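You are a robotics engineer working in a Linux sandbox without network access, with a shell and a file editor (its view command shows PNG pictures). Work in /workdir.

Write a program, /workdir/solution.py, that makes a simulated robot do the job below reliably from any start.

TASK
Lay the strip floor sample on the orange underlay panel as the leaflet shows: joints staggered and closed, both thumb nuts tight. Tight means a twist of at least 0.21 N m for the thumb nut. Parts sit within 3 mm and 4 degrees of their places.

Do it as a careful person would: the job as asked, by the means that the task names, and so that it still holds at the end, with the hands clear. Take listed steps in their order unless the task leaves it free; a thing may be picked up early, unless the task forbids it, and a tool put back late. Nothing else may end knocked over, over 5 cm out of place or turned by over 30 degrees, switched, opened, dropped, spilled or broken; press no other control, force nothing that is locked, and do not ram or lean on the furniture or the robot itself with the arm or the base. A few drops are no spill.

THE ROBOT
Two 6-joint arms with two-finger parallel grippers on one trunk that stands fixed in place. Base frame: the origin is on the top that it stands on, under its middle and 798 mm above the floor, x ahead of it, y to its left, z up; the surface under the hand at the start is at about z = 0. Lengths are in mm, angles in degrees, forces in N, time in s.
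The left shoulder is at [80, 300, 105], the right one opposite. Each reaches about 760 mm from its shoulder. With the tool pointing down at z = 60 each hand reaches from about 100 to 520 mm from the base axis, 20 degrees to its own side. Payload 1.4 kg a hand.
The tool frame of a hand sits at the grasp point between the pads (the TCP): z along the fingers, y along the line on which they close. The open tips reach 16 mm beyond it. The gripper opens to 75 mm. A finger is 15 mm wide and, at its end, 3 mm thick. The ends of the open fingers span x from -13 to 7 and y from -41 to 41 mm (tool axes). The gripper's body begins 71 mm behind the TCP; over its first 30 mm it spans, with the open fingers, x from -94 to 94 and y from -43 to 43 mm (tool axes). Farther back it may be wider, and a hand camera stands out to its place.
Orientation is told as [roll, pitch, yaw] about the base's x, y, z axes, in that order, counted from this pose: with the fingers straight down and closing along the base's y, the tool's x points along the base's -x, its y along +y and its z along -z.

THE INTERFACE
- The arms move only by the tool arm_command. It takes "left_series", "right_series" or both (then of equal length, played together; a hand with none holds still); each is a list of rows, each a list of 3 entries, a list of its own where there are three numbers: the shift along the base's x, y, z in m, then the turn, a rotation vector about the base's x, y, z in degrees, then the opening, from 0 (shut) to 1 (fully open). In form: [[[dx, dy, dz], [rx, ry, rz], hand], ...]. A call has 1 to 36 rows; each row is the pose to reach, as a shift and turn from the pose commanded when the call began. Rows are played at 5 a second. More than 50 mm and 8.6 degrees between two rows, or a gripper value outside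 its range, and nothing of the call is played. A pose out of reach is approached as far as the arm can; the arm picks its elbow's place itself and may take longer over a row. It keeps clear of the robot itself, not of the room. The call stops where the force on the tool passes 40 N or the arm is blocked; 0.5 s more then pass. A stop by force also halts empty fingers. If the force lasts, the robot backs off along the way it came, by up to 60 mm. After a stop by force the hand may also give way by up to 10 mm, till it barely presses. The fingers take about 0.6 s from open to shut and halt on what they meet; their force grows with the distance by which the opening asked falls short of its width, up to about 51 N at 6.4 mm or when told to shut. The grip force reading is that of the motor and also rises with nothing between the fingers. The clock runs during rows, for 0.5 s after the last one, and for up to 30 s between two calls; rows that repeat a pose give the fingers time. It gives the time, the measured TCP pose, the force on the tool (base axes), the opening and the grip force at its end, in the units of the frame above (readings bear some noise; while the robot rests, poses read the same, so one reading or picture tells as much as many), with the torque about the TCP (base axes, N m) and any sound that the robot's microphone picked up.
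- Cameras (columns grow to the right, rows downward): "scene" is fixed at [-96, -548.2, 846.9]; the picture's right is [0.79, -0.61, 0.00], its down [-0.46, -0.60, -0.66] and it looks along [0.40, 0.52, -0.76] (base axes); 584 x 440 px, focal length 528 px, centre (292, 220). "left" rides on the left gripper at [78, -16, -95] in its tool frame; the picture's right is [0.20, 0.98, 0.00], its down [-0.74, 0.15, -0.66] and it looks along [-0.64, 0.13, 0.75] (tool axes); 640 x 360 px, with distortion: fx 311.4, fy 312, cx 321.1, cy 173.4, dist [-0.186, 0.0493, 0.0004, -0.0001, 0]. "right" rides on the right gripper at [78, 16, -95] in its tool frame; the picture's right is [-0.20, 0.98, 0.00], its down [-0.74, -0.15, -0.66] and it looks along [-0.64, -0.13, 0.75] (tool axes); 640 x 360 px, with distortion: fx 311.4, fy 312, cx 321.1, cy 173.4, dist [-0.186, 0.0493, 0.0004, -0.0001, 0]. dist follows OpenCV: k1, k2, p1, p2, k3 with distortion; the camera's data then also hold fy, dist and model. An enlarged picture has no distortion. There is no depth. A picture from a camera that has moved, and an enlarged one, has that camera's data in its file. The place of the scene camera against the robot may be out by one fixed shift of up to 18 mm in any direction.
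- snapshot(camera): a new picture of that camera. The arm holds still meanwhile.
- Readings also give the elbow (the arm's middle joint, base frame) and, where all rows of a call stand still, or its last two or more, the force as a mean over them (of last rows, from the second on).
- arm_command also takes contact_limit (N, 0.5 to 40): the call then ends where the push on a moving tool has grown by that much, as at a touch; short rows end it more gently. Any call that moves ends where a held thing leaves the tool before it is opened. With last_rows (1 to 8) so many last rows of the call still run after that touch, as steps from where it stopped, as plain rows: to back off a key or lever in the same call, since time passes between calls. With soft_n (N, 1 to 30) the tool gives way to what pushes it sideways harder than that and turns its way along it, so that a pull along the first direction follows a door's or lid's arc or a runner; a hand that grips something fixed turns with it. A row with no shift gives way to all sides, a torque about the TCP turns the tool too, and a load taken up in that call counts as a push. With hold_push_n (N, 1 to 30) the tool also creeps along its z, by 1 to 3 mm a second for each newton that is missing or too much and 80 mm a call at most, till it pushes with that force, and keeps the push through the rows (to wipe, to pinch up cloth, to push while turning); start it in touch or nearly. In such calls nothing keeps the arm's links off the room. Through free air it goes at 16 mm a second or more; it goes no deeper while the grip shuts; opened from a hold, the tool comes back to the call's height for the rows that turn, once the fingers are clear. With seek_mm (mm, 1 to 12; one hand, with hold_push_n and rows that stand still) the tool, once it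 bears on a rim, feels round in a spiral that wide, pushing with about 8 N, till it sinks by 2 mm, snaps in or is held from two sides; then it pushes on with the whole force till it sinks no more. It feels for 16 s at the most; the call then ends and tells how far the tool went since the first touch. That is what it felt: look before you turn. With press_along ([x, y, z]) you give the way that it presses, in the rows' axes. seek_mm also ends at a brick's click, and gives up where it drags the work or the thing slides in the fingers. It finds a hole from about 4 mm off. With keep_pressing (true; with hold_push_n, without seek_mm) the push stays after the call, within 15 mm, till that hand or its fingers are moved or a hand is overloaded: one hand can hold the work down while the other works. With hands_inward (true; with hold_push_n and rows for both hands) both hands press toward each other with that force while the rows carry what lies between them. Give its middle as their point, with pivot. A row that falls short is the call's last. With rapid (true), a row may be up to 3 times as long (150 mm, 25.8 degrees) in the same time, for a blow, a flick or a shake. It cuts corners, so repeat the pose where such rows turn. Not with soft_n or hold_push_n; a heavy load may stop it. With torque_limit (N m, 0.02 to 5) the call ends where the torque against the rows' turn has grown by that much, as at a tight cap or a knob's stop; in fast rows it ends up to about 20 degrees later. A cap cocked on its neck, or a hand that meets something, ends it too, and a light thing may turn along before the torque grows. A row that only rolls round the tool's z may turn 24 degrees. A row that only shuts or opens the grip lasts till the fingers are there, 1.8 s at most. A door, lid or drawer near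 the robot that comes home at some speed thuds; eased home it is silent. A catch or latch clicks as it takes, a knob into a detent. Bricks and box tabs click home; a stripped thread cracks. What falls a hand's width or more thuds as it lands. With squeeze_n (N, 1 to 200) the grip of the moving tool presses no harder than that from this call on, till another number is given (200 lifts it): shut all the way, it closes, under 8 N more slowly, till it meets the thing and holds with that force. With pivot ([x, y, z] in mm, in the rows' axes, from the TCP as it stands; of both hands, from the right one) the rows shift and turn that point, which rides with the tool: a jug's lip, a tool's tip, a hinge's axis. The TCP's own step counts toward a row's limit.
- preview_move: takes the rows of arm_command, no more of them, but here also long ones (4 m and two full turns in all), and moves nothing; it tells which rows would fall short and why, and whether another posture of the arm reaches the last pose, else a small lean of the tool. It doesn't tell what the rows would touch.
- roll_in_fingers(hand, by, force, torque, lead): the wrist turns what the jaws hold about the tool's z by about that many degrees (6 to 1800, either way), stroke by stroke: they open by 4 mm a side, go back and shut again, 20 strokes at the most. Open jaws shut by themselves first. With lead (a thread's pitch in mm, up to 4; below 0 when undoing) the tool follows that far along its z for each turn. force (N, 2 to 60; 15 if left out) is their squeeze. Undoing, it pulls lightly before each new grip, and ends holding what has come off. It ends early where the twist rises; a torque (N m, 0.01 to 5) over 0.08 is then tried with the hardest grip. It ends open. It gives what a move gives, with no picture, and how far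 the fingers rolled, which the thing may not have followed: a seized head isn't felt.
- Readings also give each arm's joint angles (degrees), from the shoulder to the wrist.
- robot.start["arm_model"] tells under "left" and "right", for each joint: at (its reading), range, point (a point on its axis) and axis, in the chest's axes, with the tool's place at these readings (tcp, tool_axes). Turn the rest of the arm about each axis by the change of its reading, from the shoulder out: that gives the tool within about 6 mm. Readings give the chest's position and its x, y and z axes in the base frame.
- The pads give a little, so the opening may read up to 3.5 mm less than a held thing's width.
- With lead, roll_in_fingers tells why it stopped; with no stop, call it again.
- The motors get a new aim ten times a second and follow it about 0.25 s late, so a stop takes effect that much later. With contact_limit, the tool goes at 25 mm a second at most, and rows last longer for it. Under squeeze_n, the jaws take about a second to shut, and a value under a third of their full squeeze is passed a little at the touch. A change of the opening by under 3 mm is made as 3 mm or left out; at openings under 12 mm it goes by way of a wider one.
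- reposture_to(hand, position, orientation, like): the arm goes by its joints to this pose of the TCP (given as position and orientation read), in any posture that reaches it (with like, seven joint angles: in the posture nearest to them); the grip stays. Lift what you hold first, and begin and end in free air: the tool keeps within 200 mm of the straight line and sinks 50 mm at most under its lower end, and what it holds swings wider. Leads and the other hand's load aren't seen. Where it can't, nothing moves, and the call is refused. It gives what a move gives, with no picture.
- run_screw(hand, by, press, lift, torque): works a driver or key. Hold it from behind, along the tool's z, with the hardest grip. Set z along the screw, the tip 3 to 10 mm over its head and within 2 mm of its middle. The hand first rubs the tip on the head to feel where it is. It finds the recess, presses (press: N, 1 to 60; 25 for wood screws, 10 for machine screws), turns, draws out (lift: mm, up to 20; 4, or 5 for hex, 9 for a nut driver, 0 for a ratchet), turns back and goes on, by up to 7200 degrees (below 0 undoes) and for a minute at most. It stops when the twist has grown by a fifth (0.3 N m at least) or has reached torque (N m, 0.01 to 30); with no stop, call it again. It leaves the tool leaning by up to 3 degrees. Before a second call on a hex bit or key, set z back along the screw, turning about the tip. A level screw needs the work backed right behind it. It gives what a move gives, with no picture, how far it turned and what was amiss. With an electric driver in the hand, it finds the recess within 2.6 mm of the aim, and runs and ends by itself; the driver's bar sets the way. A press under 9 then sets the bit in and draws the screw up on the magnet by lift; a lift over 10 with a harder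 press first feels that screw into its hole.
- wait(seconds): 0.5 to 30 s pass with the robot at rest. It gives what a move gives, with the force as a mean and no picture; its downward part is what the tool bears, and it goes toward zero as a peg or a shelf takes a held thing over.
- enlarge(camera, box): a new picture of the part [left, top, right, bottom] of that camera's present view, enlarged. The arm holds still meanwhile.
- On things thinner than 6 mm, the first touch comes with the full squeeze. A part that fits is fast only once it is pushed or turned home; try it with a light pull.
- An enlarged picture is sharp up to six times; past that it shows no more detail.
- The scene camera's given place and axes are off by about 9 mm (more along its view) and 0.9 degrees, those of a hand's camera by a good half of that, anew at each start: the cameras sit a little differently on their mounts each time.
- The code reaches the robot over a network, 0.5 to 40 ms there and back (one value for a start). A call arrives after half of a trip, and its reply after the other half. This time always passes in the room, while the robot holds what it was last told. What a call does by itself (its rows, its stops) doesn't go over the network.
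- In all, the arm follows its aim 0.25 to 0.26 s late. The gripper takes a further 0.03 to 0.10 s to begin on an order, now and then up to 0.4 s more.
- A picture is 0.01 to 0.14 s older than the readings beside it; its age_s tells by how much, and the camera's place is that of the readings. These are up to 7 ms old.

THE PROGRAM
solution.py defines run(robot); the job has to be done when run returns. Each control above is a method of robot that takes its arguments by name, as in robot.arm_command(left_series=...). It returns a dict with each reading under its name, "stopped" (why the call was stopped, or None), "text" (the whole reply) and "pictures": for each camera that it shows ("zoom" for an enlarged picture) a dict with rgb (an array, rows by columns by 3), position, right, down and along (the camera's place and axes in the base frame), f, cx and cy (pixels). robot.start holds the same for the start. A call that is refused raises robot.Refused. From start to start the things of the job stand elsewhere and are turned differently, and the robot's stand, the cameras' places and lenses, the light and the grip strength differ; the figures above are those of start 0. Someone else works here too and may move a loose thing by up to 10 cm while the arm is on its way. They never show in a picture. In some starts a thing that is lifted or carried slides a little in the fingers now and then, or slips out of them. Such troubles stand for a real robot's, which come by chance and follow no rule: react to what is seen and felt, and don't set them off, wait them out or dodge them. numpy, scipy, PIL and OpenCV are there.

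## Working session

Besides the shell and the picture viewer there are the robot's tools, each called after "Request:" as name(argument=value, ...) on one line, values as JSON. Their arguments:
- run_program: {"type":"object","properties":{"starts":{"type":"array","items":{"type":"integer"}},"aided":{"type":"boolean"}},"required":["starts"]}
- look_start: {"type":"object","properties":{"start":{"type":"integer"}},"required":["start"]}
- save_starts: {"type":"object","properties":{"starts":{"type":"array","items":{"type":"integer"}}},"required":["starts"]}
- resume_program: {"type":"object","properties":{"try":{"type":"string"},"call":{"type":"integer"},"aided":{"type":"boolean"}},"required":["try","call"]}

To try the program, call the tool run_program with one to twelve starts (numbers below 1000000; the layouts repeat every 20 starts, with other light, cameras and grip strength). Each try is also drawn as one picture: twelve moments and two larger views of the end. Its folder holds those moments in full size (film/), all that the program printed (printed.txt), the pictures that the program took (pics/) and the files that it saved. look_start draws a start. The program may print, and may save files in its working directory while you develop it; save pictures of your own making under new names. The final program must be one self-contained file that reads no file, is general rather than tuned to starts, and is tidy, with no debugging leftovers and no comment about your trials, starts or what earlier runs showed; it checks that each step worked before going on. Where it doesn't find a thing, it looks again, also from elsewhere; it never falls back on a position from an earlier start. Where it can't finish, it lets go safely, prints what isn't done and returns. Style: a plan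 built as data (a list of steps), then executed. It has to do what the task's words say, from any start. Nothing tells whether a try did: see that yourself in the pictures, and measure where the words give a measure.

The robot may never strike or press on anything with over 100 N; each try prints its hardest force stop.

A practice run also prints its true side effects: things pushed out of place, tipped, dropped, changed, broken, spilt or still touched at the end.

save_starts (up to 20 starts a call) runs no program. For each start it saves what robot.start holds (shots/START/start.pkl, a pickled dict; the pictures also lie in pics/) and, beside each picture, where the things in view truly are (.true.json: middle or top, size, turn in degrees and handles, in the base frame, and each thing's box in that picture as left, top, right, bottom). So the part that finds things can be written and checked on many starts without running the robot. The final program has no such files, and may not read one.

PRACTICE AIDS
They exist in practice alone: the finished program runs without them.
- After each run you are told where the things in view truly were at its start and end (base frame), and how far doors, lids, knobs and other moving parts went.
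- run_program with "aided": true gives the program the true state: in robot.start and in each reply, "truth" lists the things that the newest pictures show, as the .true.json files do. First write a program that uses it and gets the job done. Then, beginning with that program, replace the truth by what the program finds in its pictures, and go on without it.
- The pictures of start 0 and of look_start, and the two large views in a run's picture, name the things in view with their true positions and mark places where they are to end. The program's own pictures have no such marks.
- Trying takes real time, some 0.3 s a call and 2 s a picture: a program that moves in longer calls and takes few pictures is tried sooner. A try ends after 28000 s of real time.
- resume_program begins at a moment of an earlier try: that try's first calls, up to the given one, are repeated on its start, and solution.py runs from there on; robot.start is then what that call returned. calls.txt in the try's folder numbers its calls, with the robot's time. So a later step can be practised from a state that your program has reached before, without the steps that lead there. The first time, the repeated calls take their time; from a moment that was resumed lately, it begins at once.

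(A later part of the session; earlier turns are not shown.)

```bash
cd /workdir && cat src/s6*.py src/s7*.py
```

```text
# ---------------------------------------------------------------- finding things

STOCK = {SKIRTING: 1, LONG: 4, THRESHOLD: 1, SHORT: 4, NUT: 2}
# The rectangle that each part shows from above, and the ways in which it may lie on a footprint.
OUTLINES = {SKIRTING: (240, 34), THRESHOLD: (240, 47), LONG: (145, 46), SHORT: (95, 46), NUT: (22, 22)}
WAYS = {SKIRTING: [((240, 22), np.eye(4)), ((240, 50), shift(0, -25, 11) @ spin(X, -90)),
                   ((240, 38), shift(0, 22, 11) @ spin(X, 90))],
        THRESHOLD: [((240, 44), shift(y=2))], LONG: [((145, 45), shift(y=-2))], SHORT: [((95, 45), shift(y=-2))]}


def find_board(cell, views):
    """The blue board under the panel."""
    middle = cell.panel.centre
    overhead = Overhead(middle - (420, 620, 0), middle + (420, 620, 0), 8)
    blueness = overhead.blend(views, BOARD_TOP, lambda red, green, blue: (blue - red) / (red + green + blue))
    wood, blue = np.nanpercentile(blueness, (35, 93))
    merit = np.nan_to_num(np.clip(((blueness - wood) / (blue - wood) - 0.75) * 5, -0.4, 1))
    merit[overhead.under(cell.panel, 0)] = 1
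    (_, x, y, yaw), = overhead.peaks(lambda yaw: overhead.filled(merit, (760, 380), yaw), range(-180, 0, 2))
    board = Thing(BOARD, flat(x, y, 0, yaw))
    fit(board, best_views(board, views, 12), (10, 10, 0.5, 0.05, 0.05, 1.5), [cell.panel])
    dev.say('board', round(board.score, 2), board.pose[:3, 3], yaw_of(board.pose))  #dev
    board.pose = levelled(board.pose, 0)
    return board if board.score > 0.45 else None


def find_leaflet(cell, views):
    """The leaflet that leans behind the board."""
    tries = []
    for along, yaw in itertools.product((-70, -25, 25, 70), (-5, 5)):
        leaflet = Thing(LEAFLET, cell.board.pose @ flat(along, 253, 0, yaw) @ spin(X, LEAFLET_SLOPE))
        seeing = best_views(leaflet, views, 7)
        for across, turn in ((18, 3.5), (4, 1)):
            fit(leaflet, seeing, level_spread(leaflet.pose, across, 1, 0.5, turn), [cell.panel], 0.6)
        tries.append(leaflet)
    leaflet = max(tries, key=lambda leaflet: leaflet.score)
    dev.say('leaflet', np.array([t.score for t in tries]), leaflet.pose[:3, 3], yaw_of(leaflet.pose))  #dev
    return leaflet if leaflet.score > 0.55 else None


def resting_poses(ground, size, x, y, yaw):
    """The poses in which a flat bottom of that size may rest on the ground about there."""
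    spots = grid(spaced(2 - size[0] / 2, size[0] / 2 - 2, 4), spaced(2 - size[1] / 2, size[1] / 2 - 2, 4), [0])
    heights = np.round(ground.heights(apply(flat(x, y, 0, yaw), spots)))
    if np.ptp(heights) < 2:
        return [flat(x, y, heights.max(), yaw)]
    poses = []
    for u, v in ((0, 0), (5, 0), (-5, 0), (0, 5), (0, -5)):
        plane = linprog((u, v, 1), -np.c_[spots[:, :2], np.ones(len(spots))], -heights, bounds=(None, None)).x
        pose = flat(x, y, plane[2], yaw) @ twist(np.r_[0, 0, 0, np.arctan([plane[1], -plane[0]]) / RAD, 0])
        if tilt_of(pose) < 30 and all(norm(untwist(inv(pose) @ other)[3:]) > 3.5 for other in poses):
            poses.append(pose)
    return poses or [flat(x, y, heights.max(), yaw)]


def nut_poses(ground, x, y):
    """The poses in which a nut may rest about there: upright, or leaning on a step."""
    ring = apply(spin(Z, np.arange(0, 360, 15)), (17, 0, 0))
    heights = ground.heights(ring + (x, y, 0))
    poses = [flat(x, y, z, 0) for z in {round(heights.min()), round(heights.max())}]
    if np.ptp(heights) > 2:
        uphill = (ring * (heights - heights.mean())[:, None]).sum(0)
        for lean, rise in ((13, 9), (28, 11), (46, 12)):
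            pose = flat(x, y, heights.min() + rise, np.arctan2(uphill[Y], uphill[X]) / RAD)
            poses.append(pose @ spin(Y, -lean) @ shift(z=-NUT_HEIGHT / 2))
    return poses


def quality(thing):
    """A score that is low unless both ends of a long part match as well."""
    return thing.score if thing.shape is NUT else min(thing.score, (thing.score + min(thing.ends)) / 2 + 0.05)


def best_fit(shape, poses, views, others):
    """The best match that the shape makes when it starts from each of these poses."""
    tries = [Thing(shape, pose) for pose in poses]
    views = best_views(tries[0], views, 6)
    for thing in tries:
        tilt = 5 if shape is NUT else 0.4 + 2 * (np.abs(thing.pose[Z, :3]).max() < 0.9995)
        spread = level_spread(thing.pose, {NUT: 3, SKIRTING: 3.5}.get(shape, 2.2), 1, tilt, 2)
        spread[X, X] += (shape.radius / 30) ** 2
        fit(thing, views, spread, others, 0.25)
    return max(tries, key=quality)


def look_again(thing, ground, views, others):
    """The best match among all the ways in which the part might lie where it is thought to be."""
    poses = lying_poses(ground, thing.shape, *thing.centre[:2], yaw_of(thing.pose))
    return best_fit(thing.shape, poses, views, others)


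def overlap(thing, other):
    """Whether two things claim the same space."""
    for a, b in ((thing, other), (other, thing)):
        inner = grid(*(spaced(low + 5, high - 5, 9) for low, high in zip(a.shape.low, a.shape.high)))
        local = apply(inv(b.pose) @ a.pose, inner)
        if ((local > b.shape.low) & (local < b.shape.high)).all(1).any():
            return True
    return False


def lying_poses(ground, shape, x, y, yaw):
    """The poses in which a part may lie about there, with its length along that yaw."""
    if shape is NUT:
        return nut_poses(ground, x, y)
    return [pose @ spin(Z, turn) @ way for size, way in WAYS[shape]
            for pose in resting_poses(ground, size, x, y, yaw) for turn in (0, 180)]


class Search:
    """Looks for parts in the views, between two corners of the table."""

    def __init__(self, cell, views, low, high, on_panel):
        self.cell, self.views, self.overhead = cell, views, Overhead(low, high, 2)
        self.ground = Ground([cell.panel, cell.board] + cell.laid, bare=True)
        self.floors = np.array([6] + on_panel * [BOARD_TOP + UNDERLAY, BOARD_TOP + UNDERLAY + STRIP_HEIGHT])
        points = self.overhead.points(0)
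        self.floor = np.abs(self.ground.heights(points)[..., None] - self.floors).argmin(-1)
        self.edges = self.overhead.edges(views, np.r_[20, 23, 27, 31, self.floors[1:] + 18])
        self.allowed = on_panel | ~self.overhead.under(cell.panel, 10)
        if cell.leaflet:
            local = apply(inv(levelled(cell.leaflet.pose, 0)), points)
            self.allowed &= (local[..., Y] < -5) | (np.abs(local[..., X]) > 205 + local[..., Y] / 3)
        self.found = []

    def map(self, rise, feature):
        values = np.choose(self.floor, [self.overhead.blend(self.views, z + rise, feature) for z in self.floors])
        return np.where(self.allowed, values, np.nan)

    def rating(self, shape):
        """What rates the places of a part: the skirting's lack of colour, a nut's yellow, else an outline."""
        overhead, size = self.overhead, OUTLINES[shape]
        if shape is SKIRTING:
            white = self.map(24, lambda red, green, blue:
                             green * np.clip(1.4 - np.abs((blue - red) / (red + green + blue) + 0.045) / 0.06, 0, 1))
            return lambda yaw: overhead.stands_out(white, size, yaw, 10)
        if shape is NUT:
            yellow = self.map(11, lambda red, green, blue: np.clip(green - 0.3 * red - 0.7 * blue, 10, 45))
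            return lambda yaw: overhead.stands_out(yellow, size, yaw, 4)
        return lambda yaw: overhead.outlined(self.edges, size, yaw)

    def candidates(self, shape, count):
        """The shape fitted at the best rated places that no part found so far explains."""
        yaws, others = [0] if shape is NUT else range(0, 180, 3), self.cell.things() + self.found
        peaks = self.overhead.peaks(self.rating(shape), yaws, 3 + 2 * count, self.allowed, (30, 22))
        for merit, x, y, yaw in peaks:
            if merit > peaks[0][0] * {NUT: 0.15, SKIRTING: 0.8}.get(shape, 0.55):
                spots = apply(flat(x, y, 0, yaw), grid([0], (-9, 0, 9) if shape in (SKIRTING, THRESHOLD) else [0], [0]))
                poses = [pose for spot in spots for pose in lying_poses(self.ground, shape, *spot[:2], yaw)]
                thing = best_fit(shape, poses, self.views, others)
                if thing.score > 0.42 and quality(thing) < 0.7:
                    thing = max(thing, look_again(thing, self.ground, self.views, others), key=quality)
                thing.merit = merit  #dev
                dev.G.setdefault('cand', []).append(thing)  #dev
                yield thing

    def take(self, thing):
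        self.found.append(thing)
        local = apply(inv(thing.pose), self.overhead.points(thing.centre[Z])) - thing.shape.centre
        beyond = (np.abs(local) - (thing.shape.high - thing.shape.centre)).max(-1)
        self.allowed &= beyond > 0
        self.edges[beyond < 4] = 0

    def find(self, wanted):
        """The parts that show well enough, at most so many of each shape as are wanted."""
        for shape in (shape for shape in STOCK if wanted.get(shape)):
            for thing in sorted(self.candidates(shape, wanted[shape]), key=quality, reverse=True):
                if (quality(thing) > 0.54 and sum(other.shape is shape for other in self.found) < wanted[shape]
                        and not any(overlap(thing, other) for other in self.cell.parts + self.cell.laid + self.found)):
                    self.take(thing)
        return self.found


def sight_panel(cell, views, pose, spread, others=()):
    """The panel fitted from a pose, with what is laid on it standing in the way."""
    laid = [Thing(thing.shape, pose @ inv(cell.panel.pose) @ thing.pose) for thing in cell.laid]
    return fit(Thing(PANEL, pose), views, spread, laid + cell.parts + list(others))


def refind_panel(cell, views):
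    """Looks for the panel where it was, then round about; tells whether it was found."""
    views, spread = best_views(cell.panel, views, 6), (3, 3, 0.5, 0.1, 0.1, 1)
    panel = sight_panel(cell, views, cell.panel.pose, spread)
    if panel.score < 0.62:
        middle, yaw = cell.panel.centre, yaw_of(cell.panel.pose)
        overhead = Overhead(middle - 330, middle + 330, 3)
        edges = overhead.edges(views, BOARD_TOP + np.array([0, UNDERLAY, RAIL_TOP, WALL_TOP]))
        near = np.hypot(overhead.xs - middle[X], overhead.ys - middle[Y]) < 150
        peaks = overhead.peaks(lambda turn: overhead.outlined(edges, (262, 255), turn),
                               yaw + np.arange(-45, 45, 1.5), 8, near, (12, 12))
        tries = [sight_panel(cell, views, flat(x, y, BOARD_TOP, turn + quarter), (5, 5, 0.5, 0.1, 0.1, 1.5))
                 for _, x, y, turn in peaks for quarter in (0, -90, 90)]
        panel = sight_panel(cell, views, max(tries + [panel], key=lambda panel: panel.score).pose, spread)
    dev.note('refind', cell, panel, views, untwist(inv(cell.panel.pose) @ panel.pose))  #dev
    if panel.score > 0.55:
        cell.move_panel(panel.pose)
    return panel.score > 0.55


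def missing_parts(cell):
    known = collections.Counter(thing.shape for thing in cell.parts + cell.laid + [arm.load for arm in cell.arms] if thing)
    return {shape: count - known[shape] for shape, count in STOCK.items() if count > known[shape]}


def take_stock(cell, views=()):
    """Finds where the panel and all loose parts are now, looking again while something is missing."""
    cell.sure, views, fresh = False, list(views), not views
    for arm in cell.arms:
        arm.drift = np.eye(4)
    middle = cell.board.centre
    low, high = np.array([110, middle[Y] - 600, 0]), middle + (370, 600, 0)
    for attempt in range(4):
        for arm in cell.arms:
            spots = grid(spaced(140, middle[X] + 270, 40), spaced(-60, 500, 40) * arm.side + middle[Y], [15])
            views += cell.scan(arm, spots, 5 if fresh and not attempt else 2, views)
        if not refind_panel(cell, views):
            continue
        known, cell.parts = cell.parts, []
        for part in known:
            seen = best_fit(part.shape, [part.pose], views, cell.things() + [other for other in known if other is not part])
            if quality(seen) > 0.56:
                cell.parts.append(seen)
        if missing_parts(cell):
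            cell.parts += Search(cell, views, low, high, fresh or attempt > 0).find(missing_parts(cell))
        dev.say('stock', [(p.shape.name[:3], *p.centre.round().tolist(), round(yaw_of(p.pose)), round(quality(p), 2)) for p in cell.parts])  #dev
        if not missing_parts(cell):
            break
    else:
        if not refind_panel(cell, views):
            raise Trouble("the panel is not to be found")
    cell.sure = True


def survey(cell):
    """Calibrates the arms and finds everything on the table."""
    views = calibrate(cell)
    for _ in range(3):
        cell.board = find_board(cell, views)
        if cell.board:
            cell.leaflet = find_leaflet(cell, views)
            return take_stock(cell, views)
        for arm in cell.arms:
            views += cell.scan(arm, grid(spaced(130, 680, 50), spaced(-150, 620, 50) * arm.side, [15]), 3, views)
    raise Trouble("the work board is not to be found")
# ---------------------------------------------------------------- choosing grips

# A move takes a part with the tool at a pose in the part's frame, to its goal or to a new grip.
Move = collections.namedtuple("Move", "cost part arm grip width staged")


class Grips:
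    """The ways to take a shape from above as it lies in a frame: tool poses in its own frame, with their costs.

    A rough grip meets the faces at a slant, and only serves to bring a part nearer. A grip costs
    more if the hand's camera sees no end or hole of the part from close by.
    """

    def __init__(self, shape, width, offsets, depths, slant, pitches=range(-36, 37, 6), lying=np.eye(4)):
        turns, leans = [0] if shape is NUT else (0, 180), np.unique(np.linspace(-slant, slant, 5))
        turn, offset, depth, pitch, lean = grid(turns, offsets, depths, pitches, leans).T
        poses = spin(X, lean) @ spin(Z, turn) @ spin(Y, pitch) @ FINGERS_DOWN @ shift(-1, 0, -10)
        lowest = apply(poses, both_fingers(FINGER_ENDS, width + 10))[..., Z].min(-1)
        poses = inv(lying) @ shift(offset, apply(lying, shape.centre)[Y], depth - lowest) @ poses
        cost = (2 * offset / shape.high[X]) ** 2 + (pitch / 25) ** 2 + np.abs(depth - depths[0]) / 5 + np.abs(lean) / 3
        if shape is not NUT:
            mark = STUD_X + 4 if shape is THRESHOLD else shape.high[X]
            marks = apply(inv(poses), grid((-mark, mark), [0], [min(shape.high[Z], 25)])) - (78, 0, -95)
            bearings = np.arctan2(-marks[..., X], marks[..., Z]) / RAD
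            cost += (2 + shape.high[X] / 100) * ~((bearings > 16) & (bearings < 52)).any(-1)
        body = apply(poses, GRIPPER_BODY)
        clear = ~((body > shape.low - 6) & (body < shape.high + 6)).all(-1).any(-1)
        self.width, self.poses, self.cost, self.rough = width, poses[clear], cost[clear], lean[clear] != 0


def righting_grips(lying, depths):
    """Grips near an end of a skirting on its back or face, to stand it up with that end jutting over an edge."""
    grips = Grips(SKIRTING, 50, (-90, -75, 75, 90), depths, 0, lying=lying)
    inward = -np.sign(grips.poses[:, X, 3])
    grips.cost += 5 * (grips.poses[:, X, X] * inward < 0) + 15 * np.maximum(0.4 - grips.poses[:, X, Z] * inward, 0)
    return grips


RIGHTING_GRIPS = {-1: righting_grips(WAYS[SKIRTING][1][1], [2.2]), 1: righting_grips(WAYS[SKIRTING][2][1], (4, 11.5))}
GRIPS = {LONG: Grips(LONG, 50, range(-50, 51, 10), (2.5, 5.5), 10),
         SHORT: Grips(SHORT, 50, range(-30, 31, 10), (2.5, 5.5), 10),
         THRESHOLD: Grips(THRESHOLD, 49, (-65, -50, -25, 0, 25, 50, 65), (5, 7.5), 6),
         SKIRTING: Grips(SKIRTING, 22, range(-75, 76, 25), (14, 7, 24), 14),
         NUT: Grips(NUT, 29.5, [0], (3.5, 6), 14, range(-66, 67, 6))}
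OPEN_TO_TAKE, OPEN_TO_LEAVE, STRAIGHT_RISE, HELD_SLACK = 13.0, 4.0, 20.0, 3.0


def grips_for(part):
    rising = part.pose[Z, Y]
    return RIGHTING_GRIPS[np.sign(rising)] if part.shape is SKIRTING and abs(rising) > 0.7 else GRIPS[part.shape]


def reach_cost(arm, tools, rise=STRAIGHT_RISE):
    """What it costs in joint leeway to be at each tool pose and a little above it, clear of the arms' feet."""
    leeway = np.minimum(arm.leeway(arm.joints(tools)), arm.leeway(arm.joints(shift(z=rise) @ tools)))
    body = apply(tools, grid((-94, -30, 30, 94), (-43, 43), [-85]))
    off_feet = np.hypot(body[..., X] - 60, np.abs(body[..., Y]) - 300).min(-1) > 68
    return np.where((leeway > 1) & off_feet, 10 / np.maximum(leeway, 1), np.inf)


def room_cost(arm, ground, tools, openings):
    """What it costs in clearance to have the hand at each tool pose, with each of the openings."""
    ends = apply(tools, np.concatenate([both_fingers(FINGER_ENDS, opening) for opening in openings]))
    roots, body = apply(tools, both_fingers(FINGER_ROOTS, max(openings))), apply(tools, GRIPPER_BODY)
    bulk = np.minimum(ground.room(roots, 5) + 3, ground.room(body, 10))
    cost = 0.8 * (ground.room(ends, 3) < 1) + 0.5 * (ground.room(ends, 5) < 1) + 12 / np.maximum(bulk, 1)
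    free = (ground.room(ends, 1) > 1.2) & (bulk > 6)
    free[free] = ground.room(arm.limbs(arm.joints(tools[free])), 18) > 6
    return np.where(free, cost, np.inf)


def turned_copies(shape, pose):
    """The poses that are all the same for the part."""
    return pose @ spin(Z, np.arange(0, 360, 15.0)) if shape is NUT else pose[None]


def hold_costs(arm, ground, tools, openings, rise=STRAIGHT_RISE):
    cost = reach_cost(arm, tools, rise)
    near = np.isfinite(cost)
    if near.any():
        cost[near] += room_cost(arm, ground, tools[near], openings)
    return cost


def stroke_lengths(costs):
    """For each turned copy of a grip on a nut, how far the hand can turn clockwise from it."""
    going, lengths = np.isfinite(costs), np.zeros(costs.shape)
    for step in range(1, 16):
        going &= np.isfinite(np.roll(costs, step, 0))
        lengths += 15 * going
    return lengths


def staging_poses(ground, shape, jutting):
    """Level places where a part can be put down for a new grip; if it may jut out, only its middle is borne."""
    gap, turn = (15, 10) if jutting else (30, 30 if shape is NUT else 20)
    levels = np.array([0, BOARD_TOP, BOARD_TOP + UNDERLAY, BOARD_TOP + UNDERLAY + STRIP_HEIGHT])
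    x, y, yaw = grid(spaced(170, 500, gap), spaced(-480, 480, gap), range(0, 360, turn)).T
    floor = ground.heights(np.c_[x, y])
    poses = flat(x, y, floor, yaw)[np.abs(floor[:, None] - levels[3 * jutting:]).min(-1) < 1.5]
    reach = shape.high + (4, 4, 0)
    spots = grid(spaced(-reach[X], reach[X], 15), spaced(-reach[Y], reach[Y], 15), [0])
    bearing = np.abs(spots[:, X]) < (20 if jutting else np.inf)
    spots, floor = apply(poses, spots), poses[:, Z, 3]
    return poses[(ground.heights(spots, 10).max(-1) < floor + 1.5) & (ground.heights(spots[:, bearing]).min(-1) > floor - 1.5)]


class Planner:
    """Finds the cheapest way to bring a part to a goal: in one move, or by way of a new grip.

    With no goal the part is to be put beside the panel. After a setback some chance is mixed into
    the costs, so that the same way isn't chosen again.
    """

    def __init__(self, cell, shape, goal=None, ground=None):
        self.cell, self.shape, self.grips, self.ground = cell, shape, GRIPS[shape], ground or cell.ground()
        self.goals = None if goal is None else turned_copies(shape, goal)
        self.laying = {arm: np.full(len(self.grips.cost), np.inf) for arm in cell.arms}
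        for arm, costs in self.laying.items() if goal is not None else ():
            costs[~self.grips.rough] = self.laying_costs(arm, self.grips.poses[~self.grips.rough]).min(0)
            costs += self.chance() + self.chance(len(costs))

    def chance(self, count=None):
        return self.cell.random.uniform(0, min(self.cell.setbacks, 4), count)

    def laying_costs(self, arm, grips):
        """The cost of each grip at each goal; a nut has to be turned from there as well."""
        tools = self.goals[:, None] @ grips
        if self.shape is not NUT:
            return hold_costs(arm, self.ground, tools, self.grips.width + np.array([0, OPEN_TO_LEAVE]))
        costs = hold_costs(arm, self.ground, tools, self.grips.width + np.array([0, OPEN_TO_TAKE]), 10)
        lengths = stroke_lengths(np.where(costs < 4, costs, np.inf))
        return np.where(lengths >= 60, 600 / np.maximum(lengths, 1), np.inf)

    def held_costs(self, arm):
        """The costs of the goals for the part that the arm holds."""
        costs = self.laying_costs(arm, shift(z=HELD_SLACK) @ inv(arm.load.pose)[None])[:, 0]
        return costs if arm.grip_width == self.grips.width else costs + np.inf

    def taking(self, arm, part, ground):
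        """The cost of each grip on the part where it lies, and each grip in the frame of its pose."""
        grips = grips_for(part)
        poses = turned_copies(self.shape, np.eye(4))[:, None] @ grips.poses
        sunk = np.clip(-ground.room(part.corners, 0), 0, 2)
        costs = hold_costs(arm, ground, shift(z=sunk) @ part.pose @ poses, grips.width + np.array([0, OPEN_TO_TAKE]))
        return costs.min(0) + grips.cost, poses[costs.argmin(0), np.arange(costs.shape[1])]

    @staticmethod
    def shortlist(grips, costs):
        """The numbers of the cheapest grip and of a few others that differ from it."""
        costs, chosen = costs.copy(), []
        while len(chosen) < 5 and np.isfinite(costs).any():
            chosen.append(int(costs.argmin()))
            steps = between(grips.poses[chosen[-1]], grips.poses)
            costs[(norm(steps[:, 3:]) < 14) & (norm(steps[:, :3]) < 100)] = np.inf
        return chosen

    def stages(self, ground, width):
        """The places for a new grip on a part that is held across that width, and what it costs to go on from each."""
        stages = staging_poses(ground, self.shape, width != self.grips.width)
        onward = np.full(len(stages), 3.0 if self.shape is NUT else 60.0)
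        for arm, laying in self.laying.items() if self.shape is not NUT else ():
            for number in self.shortlist(self.grips, laying + self.grips.cost):
                tools = stages @ self.grips.poses[number]
                costs = reach_cost(arm, tools, 35) + laying[number] + self.grips.cost[number]
                better = np.flatnonzero(costs < onward)
                costs = costs[better] + room_cost(arm, ground, tools[better], [self.grips.width + OPEN_TO_TAKE + 4])
                onward[better] = np.minimum(onward[better], costs)
        if self.goals is None and width == self.grips.width:
            onward = np.where(norm(stages[:, :2, 3] - self.cell.panel.centre[:2]) > 200 + self.shape.radius, 3.0, np.inf)
        off_middle = norm(stages[:, :2, 3] - self.cell.panel.centre[:2] * 0.85)
        return stages, onward + stages[:, Z, 3] / 30 + off_middle / 250 + self.chance(len(stages))

    def best_stage(self, arm, grip, width, ground, stages, onward, slack=HELD_SLACK):
        """The cost of the best place to leave a part that is held so, and the tool's pose there."""
        if self.shape is NUT:
            grip = spin(Z, -np.arctan2(-grip[X, Y], grip[Y, Y]) / RAD) @ grip
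            pitch = np.arctan2(-grip[X, Z], -grip[Z, Z]) / RAD
            relief = np.clip(pitch, -30, 30) - pitch
            stages = stages @ shift(z=9 * abs(np.sin(relief * RAD))) @ spin(Y, relief)
            onward = onward + abs(relief) / 8
        tools = stages @ grip
        costs = reach_cost(arm, tools, 35) + onward
        costs[ground.room(apply(tools, both_fingers(FINGER_ENDS[::9], width)), 2) < -slack] = np.inf
        near = np.argsort(costs)[:150]
        if not len(near):
            return np.inf, None
        costs = costs[near] + room_cost(arm, ground, shift(z=slack) @ tools[near], width + np.array([0, OPEN_TO_TAKE]))
        return costs.min(), tools[near[costs.argmin()]]

    def best_move(self, parts):
        moves, options = [Move(np.inf, parts[0], None, None, 0, True)], []
        for part in parts:
            ground, grips = self.cell.ground_without(part), grips_for(part)
            for arm in self.cell.arms:
                costs, poses = self.taking(arm, part, ground)
                costs += self.chance()
                if grips is self.grips:
                    best = np.argmin(costs + self.laying[arm])
                    moves.append(Move(costs[best] + self.laying[arm][best], part, arm, poses[best], grips.width, False))
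                options += [Move(costs[number], part, arm, poses[number], grips.width, True)
                            for number in self.shortlist(grips, costs)]
        if min(move.cost for move in moves) > 12 and options:
            options.sort(key=lambda option: option.cost)
            stages = self.stages(self.cell.ground_without(options[0].part), options[0].width)
            for option in options[:10]:
                ground = self.cell.ground_without(option.part)
                onward = self.best_stage(option.arm, option.grip, option.width, ground, *stages)[0]
                moves.append(option._replace(cost=7 + option.cost + onward))
        return min(moves, key=lambda move: move.cost)


def pushing_poses(shape, side, opening, along, depth):
    """Poses of the hand, in the part's frame, in which the fingers just touch that side (-1 or 1) of it."""
    pitches, turns = ([0], (90, 270)) if opening else (range(-30, 31, 10), range(0, 360, 15))
    lean, pitch, turn = grid(range(-40, 41, 10), pitches, turns).T
    poses = spin(X, lean) @ spin(Y, pitch) @ spin(Z, turn) @ FINGERS_DOWN
    points = apply(poses, both_fingers(finger_points(-8, 16, 1.5), opening))
    rise = depth - points[..., Z].min(-1)
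    heights = points[..., Z] + rise[:, None]
    gaps = np.min([np.where((heights > box[:, Z].min()) & (heights < box[:, Z].max()),
                            side * points[..., Y] - (side * box[:, Y]).max(), np.inf) for box in shape.boxes], 0)
    touching = np.exp(gaps.min(-1, keepdims=True) - gaps)
    middle = (points[..., X] * touching).sum(-1) / touching.sum(-1)
    return shift(along - middle, -side * gaps.min(-1), rise) @ poses


def plan_push(cell, part, frame, side, stroke, depth, back_off):
    """The arm, the opening and the pose with which to push a part by a stroke, on that side of its frame.

    Two fingers far apart push it straightest.
    """
    ground, best = cell.ground_without(part), (np.inf, None, None, None)
    for opening, along in [(60, 0), (60, -10), (60, 10), (72, 0), (40, 0), (40, -10), (40, 10), (24, -7), (24, 7),
                           (0, 0), (0, -12), (0, 12)]:
        touches = pushing_poses(part.shape, side, opening, along, depth)
        starts, ends = (frame @ shift(y=side * y) @ touches for y in (back_off, -stroke))
        for arm in cell.arms:
            cost = (reach_cost(arm, starts) + reach_cost(arm, ends) + np.abs(arm.joints(starts) - arm.q).max(1) / 90
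                    + (1 + touches[:, Z, Z]) * 8 + cell.parked(arm) + abs(along) / 12 + 8 * (1 - opening / 72) ** 3)
            near = np.argsort(cost)[:60]
            cost = (cost[near] + 2 * room_cost(arm, ground, starts[near], [opening])
                    + room_cost(arm, ground, ends[near], [opening]))
            if cost.min() < best[0]:
                best = cost.min(), arm, opening, touches[near[cost.argmin()]]
    if best[1] is None:
        raise Trouble("no way to push the %s" % part.shape.name)
    return best[1:]
```

```bash
cd /workdir && cat src/s8*.py; cat dev/hooks.py
```

```text
# ---------------------------------------------------------------- handling parts

def outline_points(thing):
    low, high = thing.shape.low, thing.shape.high
    return apply(thing.pose, grid(spaced(low[X], high[X], 25), (low[Y], high[Y]), [high[Z]]))


def look_at(cell, arm, points, near, distance, unlike=()):
    """A picture of the points from about that distance, and from another side than some earlier views."""
    arm.opening, arm.drift = FULL_OPENING, np.eye(4)
    cell.park(cell.other(arm))
    for q in cell.viewpoints(arm, points, near, distance, unlike)[:8]:
        for view in cell.tour(arm, [q]):
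            return view
    raise Trouble("the %s camera can't get a view" % arm.name)


AIM_SPREAD = np.array([1.5, 1.5, 0.8, 0.25, 0.25, 0.4])


def register(cell, view, others=()):
    """Corrects the view's pose so that it has the panel in its known place; returns the correction.

    More than the arm can be out means that the panel itself has moved.
    """
    panel = sight_panel(cell, [view], cell.panel.pose, AIM_SPREAD, others)
    if panel.score < 0.74:
        wider = sight_panel(cell, [view], cell.panel.pose, (6, 6, 1, 0.3, 0.3, 2), others)
        panel = wider if wider.score > panel.score + 0.04 else panel
    change = untwist(inv(cell.panel.pose) @ panel.pose)
    moved = norm(change[:2]) + 2 * abs(change[5]) > 3.5
    dev.note('panel', cell, panel, [view], change)  #dev
    if panel.score < (0.7 if moved else 0.52):
        raise Trouble("the panel isn't where it was")
    if moved:
        cell.move_panel(panel.pose)
    correction = cell.panel.pose @ inv(panel.pose)
    view.pose = correction @ view.pose
    return correction


def inspect(cell, part, arm, near):
    """Fits a loose part anew to close views from two sides."""
    ground = Ground([cell.panel, cell.board] + cell.laid, bare=True)
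    others, views = [thing for thing in cell.things() if thing is not part], []
    for _ in range(2):
        views.append(look_at(cell, arm, outline_points(part), near, 140 + part.shape.radius * 0.8, views))
    found = max(look_again(part, ground, views, others), best_fit(part.shape, [part.pose], views, others), key=quality)
    dev.note('inspect', cell, found, views, untwist(inv(part.pose) @ found.pose))  #dev
    if quality(found) < 0.55:
        raise Trouble("the %s isn't where it was" % part.shape.name)
    part.pose = found.pose
    return views


def take(cell, move):
    """Takes the part with the planned grip and lifts it."""
    part, arm = move.part, move.arm
    arm.opening = move.width + OPEN_TO_TAKE
    cell.travel(arm, arm.raised(arm.joints(shift(z=STRAIGHT_RISE) @ part.pose @ move.grip), 14), rest=2)
    view = cell.look(arm)
    seen = fit(Thing(part.shape, part.pose), [view], level_spread(part.pose, 1.8, 0.6, 0.5, 0.8),
               [thing for thing in cell.things() if thing is not part])
    dev.note('last', cell, seen, [view], untwist(inv(part.pose) @ seen.pose))  #dev
    if seen.score < 0.5:
        raise Trouble("the %s isn't where it was" % part.shape.name)
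    goal = seen.pose @ move.grip
    arm.glide(shift(z=STRAIGHT_RISE - 1) @ goal)
    if norm(arm.settle(goal, 1.2)[:3]) > 3:
        raise Trouble("the fingers don't get down round the %s" % part.shape.name)
    arm.jaws(0)
    dev.say('width', arm.width, arm.reply[arm.name + '_finger_force'])  #dev
    if not -4.5 < arm.width - move.width < 4:
        raise Trouble("the %s isn't in the fingers" % part.shape.name)
    arm.load, arm.grip_width = Thing(part.shape, inv(arm.pose) @ seen.pose), move.width
    cell.parts.remove(part)
    arm.glide(shift(z=STRAIGHT_RISE) @ goal)


def measure_load(cell, arm, view):
    """Finds how the part sits in the fingers, and returns where it is."""
    shape, expected = arm.load.shape, arm.pose @ arm.load.pose
    others = cell.laid + [cell.panel]

    def merit(thing):
        return thing.score if shape is NUT else min(thing.score, max(thing.ends) + 0.1)

    held = fit(Thing(shape, expected), [view], (1.5, 0.8, 1, 1, 1.2, 0.7), others, 1.5)
    if merit(held) < 0.65:
        wider = max((fit(Thing(shape, arm.pose @ spin(Y, turn) @ arm.load.pose), [view], (7, 1.2, 4, 2, 4, 1), others, 2)
                     for turn in (0, -9, 9, -20, 20)), key=merit)
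        held = wider if merit(wider) > merit(held) + 0.06 else held
    dev.note('held', cell, held, [view], untwist(inv(expected) @ held.pose))  #dev
    if held.score < 0.45:
        raise Trouble("the %s can't be made out in the fingers" % shape.name)
    arm.load = Thing(shape, inv(arm.pose) @ held.pose)
    return held.pose


def sighting_posture(cell, arm, goal, mark):
    """A posture that holds the part near its goal, and in which the camera tells best where the mark is."""
    shifts, tool = grid(range(-50, 51, 25), range(-50, 51, 25), (14, 25, 40, 60)), goal @ inv(arm.load.pose)
    q = np.r_[arm.joints(shift(*shifts.T) @ tool), [arm.raised(arm.joints(tool), 40)]]
    usable = arm.leeway(q) > 2
    usable[usable] = cell.headroom(arm, q[usable], 9) > 12
    ends = apply(inv(mark.pose) @ goal, grid(arm.load.shape.high[X] * np.array([-0.7, 0.7]), [0], [0]))
    levers = np.array([np.r_[axis, np.cross(end, axis) * RAD] for end in ends for axis in np.eye(3)[:2]])
    view, best = cell.blank_view(arm), (np.inf, q[-1])
    for posture, distance in zip(q[usable], np.r_[norm(shifts), 100][usable]):
        view.pose = arm.camera(posture)
        slope = Probe(mark, [view], cell.laid + cell.parts).slope
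        doubt = np.linalg.inv(slope.T @ slope * 0.15 + np.diag(AIM_SPREAD ** -2))
        cost = np.sqrt(np.trace(levers @ doubt @ levers.T) / 2) + distance / 250 + 2 * (len(slope) < 24)
        best = min(best, (cost, posture), key=lambda option: option[0])
    dev.say('sighting', round(best[0], 2), between(tool, arm.tool(best[1]))[:3].round())  #dev
    return best[1]


def sight_load(cell, arm, goal):
    """Holds the part near its goal, and finds it in one picture with the panel or, for a nut, with the stud."""
    mark = Thing(STUD, goal) if arm.load.shape is NUT else cell.panel
    cell.travel(arm, sighting_posture(cell, arm, goal, mark), rest=2)
    view, held = cell.look(arm, True), Thing(arm.load.shape, arm.pose @ arm.load.pose)
    if mark is cell.panel:
        arm.drift = register(cell, view, [held]) @ arm.drift
    else:
        fit(mark, [view], (2.2, 2.2, 0.4, 0.1, 0.1, 0.1), [held])
        dev.note('stud', cell, mark, [view], untwist(inv(goal) @ mark.pose))  #dev
        if mark.score < 0.45:
            raise Trouble("the stud isn't where it was")
        arm.drift = shift(*(goal - mark.pose)[:3, 3]) @ arm.drift
    view.pose = arm.camera(arm.q)
    measure_load(cell, arm, view)


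def held_off(cell, arm, place):
    """How far the held part is from a place on the panel, after a look at how it sits in the fingers."""
    return untwist(inv(cell.panel.pose @ place) @ measure_load(cell, arm, cell.look(arm, True)))


def let_go(cell, arm, extra=OPEN_TO_LEAVE):
    """Opens the fingers and takes them off the part, which then counts as loose."""
    part, arm.load = Thing(arm.load.shape, arm.pose @ arm.load.pose), None
    cell.parts.append(part)
    arm.jaws(arm.grip_width + extra)
    if arm.grip_width != GRIPS[part.shape].width:
        arm.glide(arm.pose @ shift(z=-42), 50)
        return part
    rise = part.corners[:, Z].max() + 5 - apply(arm.pose, both_fingers(FINGER_ENDS, arm.width))[:, Z].min()
    arm.glide(shift(z=min(rise, STRAIGHT_RISE)) @ arm.pose)
    if rise > STRAIGHT_RISE:
        arm.lift(rise - STRAIGHT_RISE)
    return part


def put_down(cell, arm, planner):
    """Leaves the held part in a free, level place from which it can go on best."""
    stages = planner.stages(cell.ground(), arm.grip_width)
    for slack in (HELD_SLACK, HELD_SLACK, 6, 10):
        cost, tool = planner.best_stage(arm, inv(arm.load.pose), arm.grip_width, cell.ground(), *stages, slack)
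        if np.isfinite(cost):
            cell.travel(arm, arm.joints(shift(z=33) @ tool), rest=2)
            before = arm.load.pose
            measure_load(cell, arm, cell.look(arm, True))
            if norm(untwist(inv(before) @ arm.load.pose)) < 2 + slack:
                arm.settle(shift(z=0.5) @ tool @ before @ inv(arm.load.pose), 1.5, 50)
                return let_go(cell, arm, OPEN_TO_TAKE)
    raise Trouble("no place to put the %s down" % arm.load.shape.name)


def push(cell, part, frame, side, stroke, depth, back_off):
    """Pushes a part along the y axis of a frame with the fingertips, and lifts them again."""
    arm, opening, touch = plan_push(cell, part, frame, side, stroke, depth, back_off)
    arm.opening = opening
    start, end = (frame @ shift(y=side * y) @ touch for y in (back_off, -stroke))
    dev.say('push', arm.name, arm.opening, untwist(touch @ inv(FINGERS_DOWN)))  #dev
    cell.travel(arm, arm.joints(shift(z=STRAIGHT_RISE) @ start), rest=2)
    if norm(arm.settle(start, 1.2)[:3]) > 3:
        raise Trouble("the fingers don't get down beside the %s" % part.shape.name)
    arm.glide(end, 25, 0.8)
    arm.glide(shift(z=6) @ frame @ shift(y=side * (6 - stroke)) @ touch)
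    arm.lift(STRAIGHT_RISE)
    return arm


def draw_nearer(cell, part):
    """Draws a part that lies too far out toward the nearer arm."""
    frame = levelled(part.pose, BOARD_TOP)
    foot = min((arm.foot[:3, 3] for arm in cell.arms), key=lambda foot: norm(foot - part.centre))
    side = -np.sign(apply(inv(frame), foot)[Y])
    if part.shape is NUT or tilt_of(part.pose) > 45 or norm(foot - part.centre) < 400:
        raise Trouble("no grip reaches the %s" % part.shape.name)
    push(cell, part, frame, side, 45, 2.5, 12)
    cell.parts.remove(part)
    raise Trouble("the %s had to be drawn nearer" % part.shape.name)


def pick_up(cell, planner, parts):
    """Chooses one of the parts, looks closely at it and takes it; returns the move."""
    inspected = []
    while True:
        move = planner.best_move(inspected[-1:] or parts)
        if move.arm is None and inspected and len(parts) > 1:
            move = planner.best_move(parts)
        dev.say('move', planner.shape.name, move.arm and move.arm.name, round(move.cost, 1), move.staged, move.arm and untwist(move.grip @ inv(FINGERS_DOWN)))  #dev
        if move.arm is None:
            draw_nearer(cell, move.part)
        if move.part in inspected:
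            take(cell, move)
            return move
        inspect(cell, move.part, move.arm, move.arm.joints(move.part.pose @ move.grip))
        inspected.append(move.part)


def set_aside(cell, part):
    planner = Planner(cell, part.shape)
    put_down(cell, pick_up(cell, planner, [part]).arm, planner)


def fetch(cell, shape, goal):
    """Gets a part of that shape into a hand, held so that it can be laid at the goal; returns arm and planner."""
    planner = Planner(cell, shape, goal)
    for _ in range(6):
        for arm in (arm for arm in cell.arms if arm.load):
            if arm.load.shape is shape and np.isfinite(planner.held_costs(arm).min()):
                return arm, planner
            put_down(cell, arm, planner if arm.load.shape is shape else Planner(cell, arm.load.shape))
        parts = [part for part in cell.parts if part.shape is shape]
        if not parts:
            raise Trouble("no %s is to be found" % shape.name)
        move = pick_up(cell, planner, [part for part in parts if cell.on_panel(part)] or parts)
        if move.staged:
            put_down(cell, move.arm, planner)
    raise Trouble("the %s can't be brought to its place" % shape.name)


def make_room(cell, shape, place):
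    """Sets aside what lies on the panel, and what could no longer be taken once the part is in its place."""
    for part in [part for part in cell.parts if part.shape is not shape]:
        planner, coming = Planner(cell, part.shape), Thing(shape, cell.panel.pose @ place)
        barred = False
        if shape is SKIRTING and norm(part.centre - coming.centre) < 250:
            now, then = (min(planner.taking(arm, part, cell.ground_without(part, more))[0].min() for arm in cell.arms)
                         for more in ([], [coming]))
            barred = then > now + 6
        if barred or cell.on_panel(part):
            set_aside(cell, part)


def carry(cell, shape, place):
    """Brings a part near its place on the panel, and measures it there; returns the arm and the planner."""
    for _ in range(3):
        arm, planner = fetch(cell, shape, cell.panel.pose @ place)
        sight_load(cell, arm, planner.goals[planner.held_costs(arm).argmin()])
        planner = Planner(cell, shape, cell.panel.pose @ place)
        if np.isfinite(planner.held_costs(arm).min()):
            return arm, planner
    raise Trouble("the %s keeps shifting in the fingers" % shape.name)


def holding_at(cell, arm, pose):
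    """The tool's pose that holds the part at a pose on the panel."""
    return cell.panel.pose @ pose @ inv(arm.load.pose)


def sight_laid(cell, arm, part, spread):
    """Looks at a part on the panel from above, and returns its pose there."""
    points = np.r_[outline_points(part), outline_points(part), outline_points(cell.panel)]
    view = look_at(cell, arm, points, arm.q, 250)
    register(cell, view)
    others = [thing for thing in cell.things() if thing is not part]
    seen = fit(Thing(part.shape, part.pose), [view], spread, others, 1.5)
    if seen.score < 0.62:
        wider = fit(Thing(part.shape, part.pose), [view], np.multiply(spread, (2, 2, 2, 2, 2, 5)), others, 3)
        seen = wider if wider.score > seen.score + 0.06 else seen
    dev.note('laid', cell, seen, [view], untwist(inv(part.pose) @ seen.pose))  #dev
    if seen.score < 0.5:
        raise Trouble("the %s doesn't lie as it should" % part.shape.name)
    part.pose = seen.pose
    return inv(cell.panel.pose) @ seen.pose


def accept(cell, part):
    cell.parts.remove(part)
    cell.laid.append(part)
import pickle,time,os,numpy as np,cv2
np.set_printoptions(precision=2,suppress=True,linewidth=200)
G={};MOT=[];LOG=[];N=[0];T0=time.process_time()
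def attach(g):
    G['g']=g;survey=g['survey']
    g['survey']=lambda cell: resume(cell) or survey(cell)
class Proxy:
    def __init__(s,robot): s.r=robot;s.start=robot.start;s.n=0;s.last=robot.start;s.clock=robot.start.get('clock',0);s.truth=robot.start.get('truth');ROBOT[0]=s
    def __getattr__(s,name):
        f=getattr(s.r,name)
        if not callable(f) or name=='Refused': return f
        def call(**k):
            s.n+=1;s.last=f(**k);s.clock=s.last.get('clock',s.clock)
            if s.last.get('pictures'): s.truth=s.last.get('truth')
            return s.last
        return call
def pack(t): return t and (t.shape.name,t.pose)
def checkpoint(cell,tag,**more):
    r=ROBOT[0]
    if 'clock' not in r.last: r.wait(seconds=0.5)
    more.setdefault('left',G.get('left'));G['left']=more['left']
    save(f'ck_{r.n:04d}.pkl',dict(more,n=r.n,clock=r.clock,pictures=r.start['pictures'],fix=[pack(t) for t in (cell.panel,cell.board,cell.leaflet)],parts=[pack(t) for t in cell.parts],laid=[pack(t) for t in cell.laid],
        arms=[dict(errors=a.errors,drift=a.drift,aim=a.aim,opening=a.opening,grip_width=a.grip_width,load=pack(a.load),calibrated=a.calibrated) for a in cell.arms]))
    say('CHECKPOINT call',r.n,tag,'t',r.clock)
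def resume(cell):
    import glob,re
    r=ROBOT[0];g=G['g']
    if r.start['clock']<5: return False
    n=re.search(r'start(\d+)',os.getcwd()).group(1)
    C=[pickle.load(open(f,'rb')) for f in sorted(glob.glob(f'/workdir/runs/*_start{n}*/ck_*.pkl'))]
    c=min(C[::-1],key=lambda c:round(abs(c['clock']-r.start['clock']),1));G['ck']=c
    say('RESUME',c['n'],c['clock'],r.start['clock'])
    S={s.name:s for s in (g['PANEL'],g['BOARD'],g['LEAFLET'],*g['STOCK'])};un=lambda t: t and g['Thing'](S[t[0]],t[1])
    r.start=dict(r.start,pictures=c['pictures']);r.n=c['n']
    cell.panel,cell.board,cell.leaflet=map(un,c['fix']);cell.parts=list(map(un,c['parts']));cell.laid=list(map(un,c['laid']));cell.sure=True
    for a,d in zip(cell.arms,c['arms']): a.__dict__.update(d);a.load=un(d['load'])
    return True
def trim(plan):
    if 'ck' in G: del plan[:len(plan)-G['ck']['left']]
    if G.get('plan'): plan[:]=G['plan'](plan)
def motion(arm,batch,options):
    r=arm.reply
    MOT.append(dict(arm=arm.name,rows=batch,q=arm.q,force=r.get(arm.name+'_wrist_force'),torque=r.get(arm.name+'_torque'),opt=options,stopped=r['stopped'],clock=r['clock'],load=arm.load is not None,width=arm.width))
    if r['stopped']: say('   STOP',arm.name,r['clock'],r['stopped'])
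def say(*a):
    with open('log.txt','a') as f: print(*a,file=f)
def cpu(): return round(time.process_time()-T0,1)
def save(name,obj): pickle.dump(obj,open(name,'wb'))
def draw(view,things,scale=1,cover=True,colour=(0,255,0),others=()):
    g=G['g'];im=cv2.resize(view.rgb[:,:,::-1],None,fx=scale,fy=scale,interpolation=cv2.INTER_CUBIC)
    if cover:
        c,_=cv2.findContours(cv2.resize(view.covered,None,fx=scale,fy=scale,interpolation=cv2.INTER_NEAREST),cv2.RETR_LIST,cv2.CHAIN_APPROX_SIMPLE);cv2.drawContours(im,c,-1,(255,255,0),1)
    for t in things:
        i,_=g['visible_edges'](t,view,[o for o in list(things)+list(others) if o is not t])
        if not len(i): continue
        sh=t.shape;A,B=[view.pixels(g['apply'](t.pose,sh.points[i]+sh.steps[i]*f)) for f in(-.25,.25)]
        for a,b in zip(A,B): cv2.line(im,tuple((((a+.5)*scale-.5)*16).astype(int)),tuple((((b+.5)*scale-.5)*16).astype(int)),colour,1,cv2.LINE_AA,4)
    return im
ROBOT=[None]
def note(tag,cell,thing,views,*more):
    N[0]+=1
    say(f'[{N[0]}] {tag} {thing.shape.name} s{thing.score:.2f} e{np.round(getattr(thing,"ends",0),2)} n{getattr(thing,"seen",0)}',*more,'t',max(a.reply['clock'] for a in cell.arms))
    cv2.imwrite(f'n{N[0]:03d}_{tag}.jpg',draw(views[-1],[thing],1.5,others=[t for t in cell.things() if t.shape is not thing.shape]),[1,85])

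NAMES={'long strip':'long floor strip','short strip':'short floor strip','skirting':'skirting board'}
def truth(cell,shape=None):
    g=G['g'];r=ROBOT[0]
    if r is None or 'truth' not in r.r.start: return
    if shape is None or not r.last.get('pictures'): r.snapshot(camera='scene' if shape is None else min(cell.arms,key=lambda a:g['norm'](a.pose[:3,3]-cell.panel.centre)).name)
    T=r.last.get('truth') or r.truth
    if not T: return
    T=T['things'] if isinstance(T,dict) else T
    p=[t for t in T if t['name']=='underlay panel']
    if not p: return
    P=g['inv'](g['flat'](*p[0]['centre'][:2],9,p[0]['yaw']))
    for t in T:
        c=g['apply'](P,t['centre'])
        if abs(c[:2]).max()<130 and t['name'] not in('underlay panel','blue work board') and (shape is None or t['name']==NAMES.get(shape.name,shape.name)):
            say('TRUE',t['name'],c.round(1),t['yaw']-p[0]['yaw'],t['tilt'],{k:v for k,v in t.items() if k not in('name','centre','size','yaw','tilt','box','foot_top_z')} or '','panel',p[0]['centre'][:2],p[0]['yaw'])
def finish(cell):
    save('mot.pkl',MOT);print('cpu',cpu())
    for a in cell.arms:
        if not a.load: cell.park(a)
    truth(cell)
```

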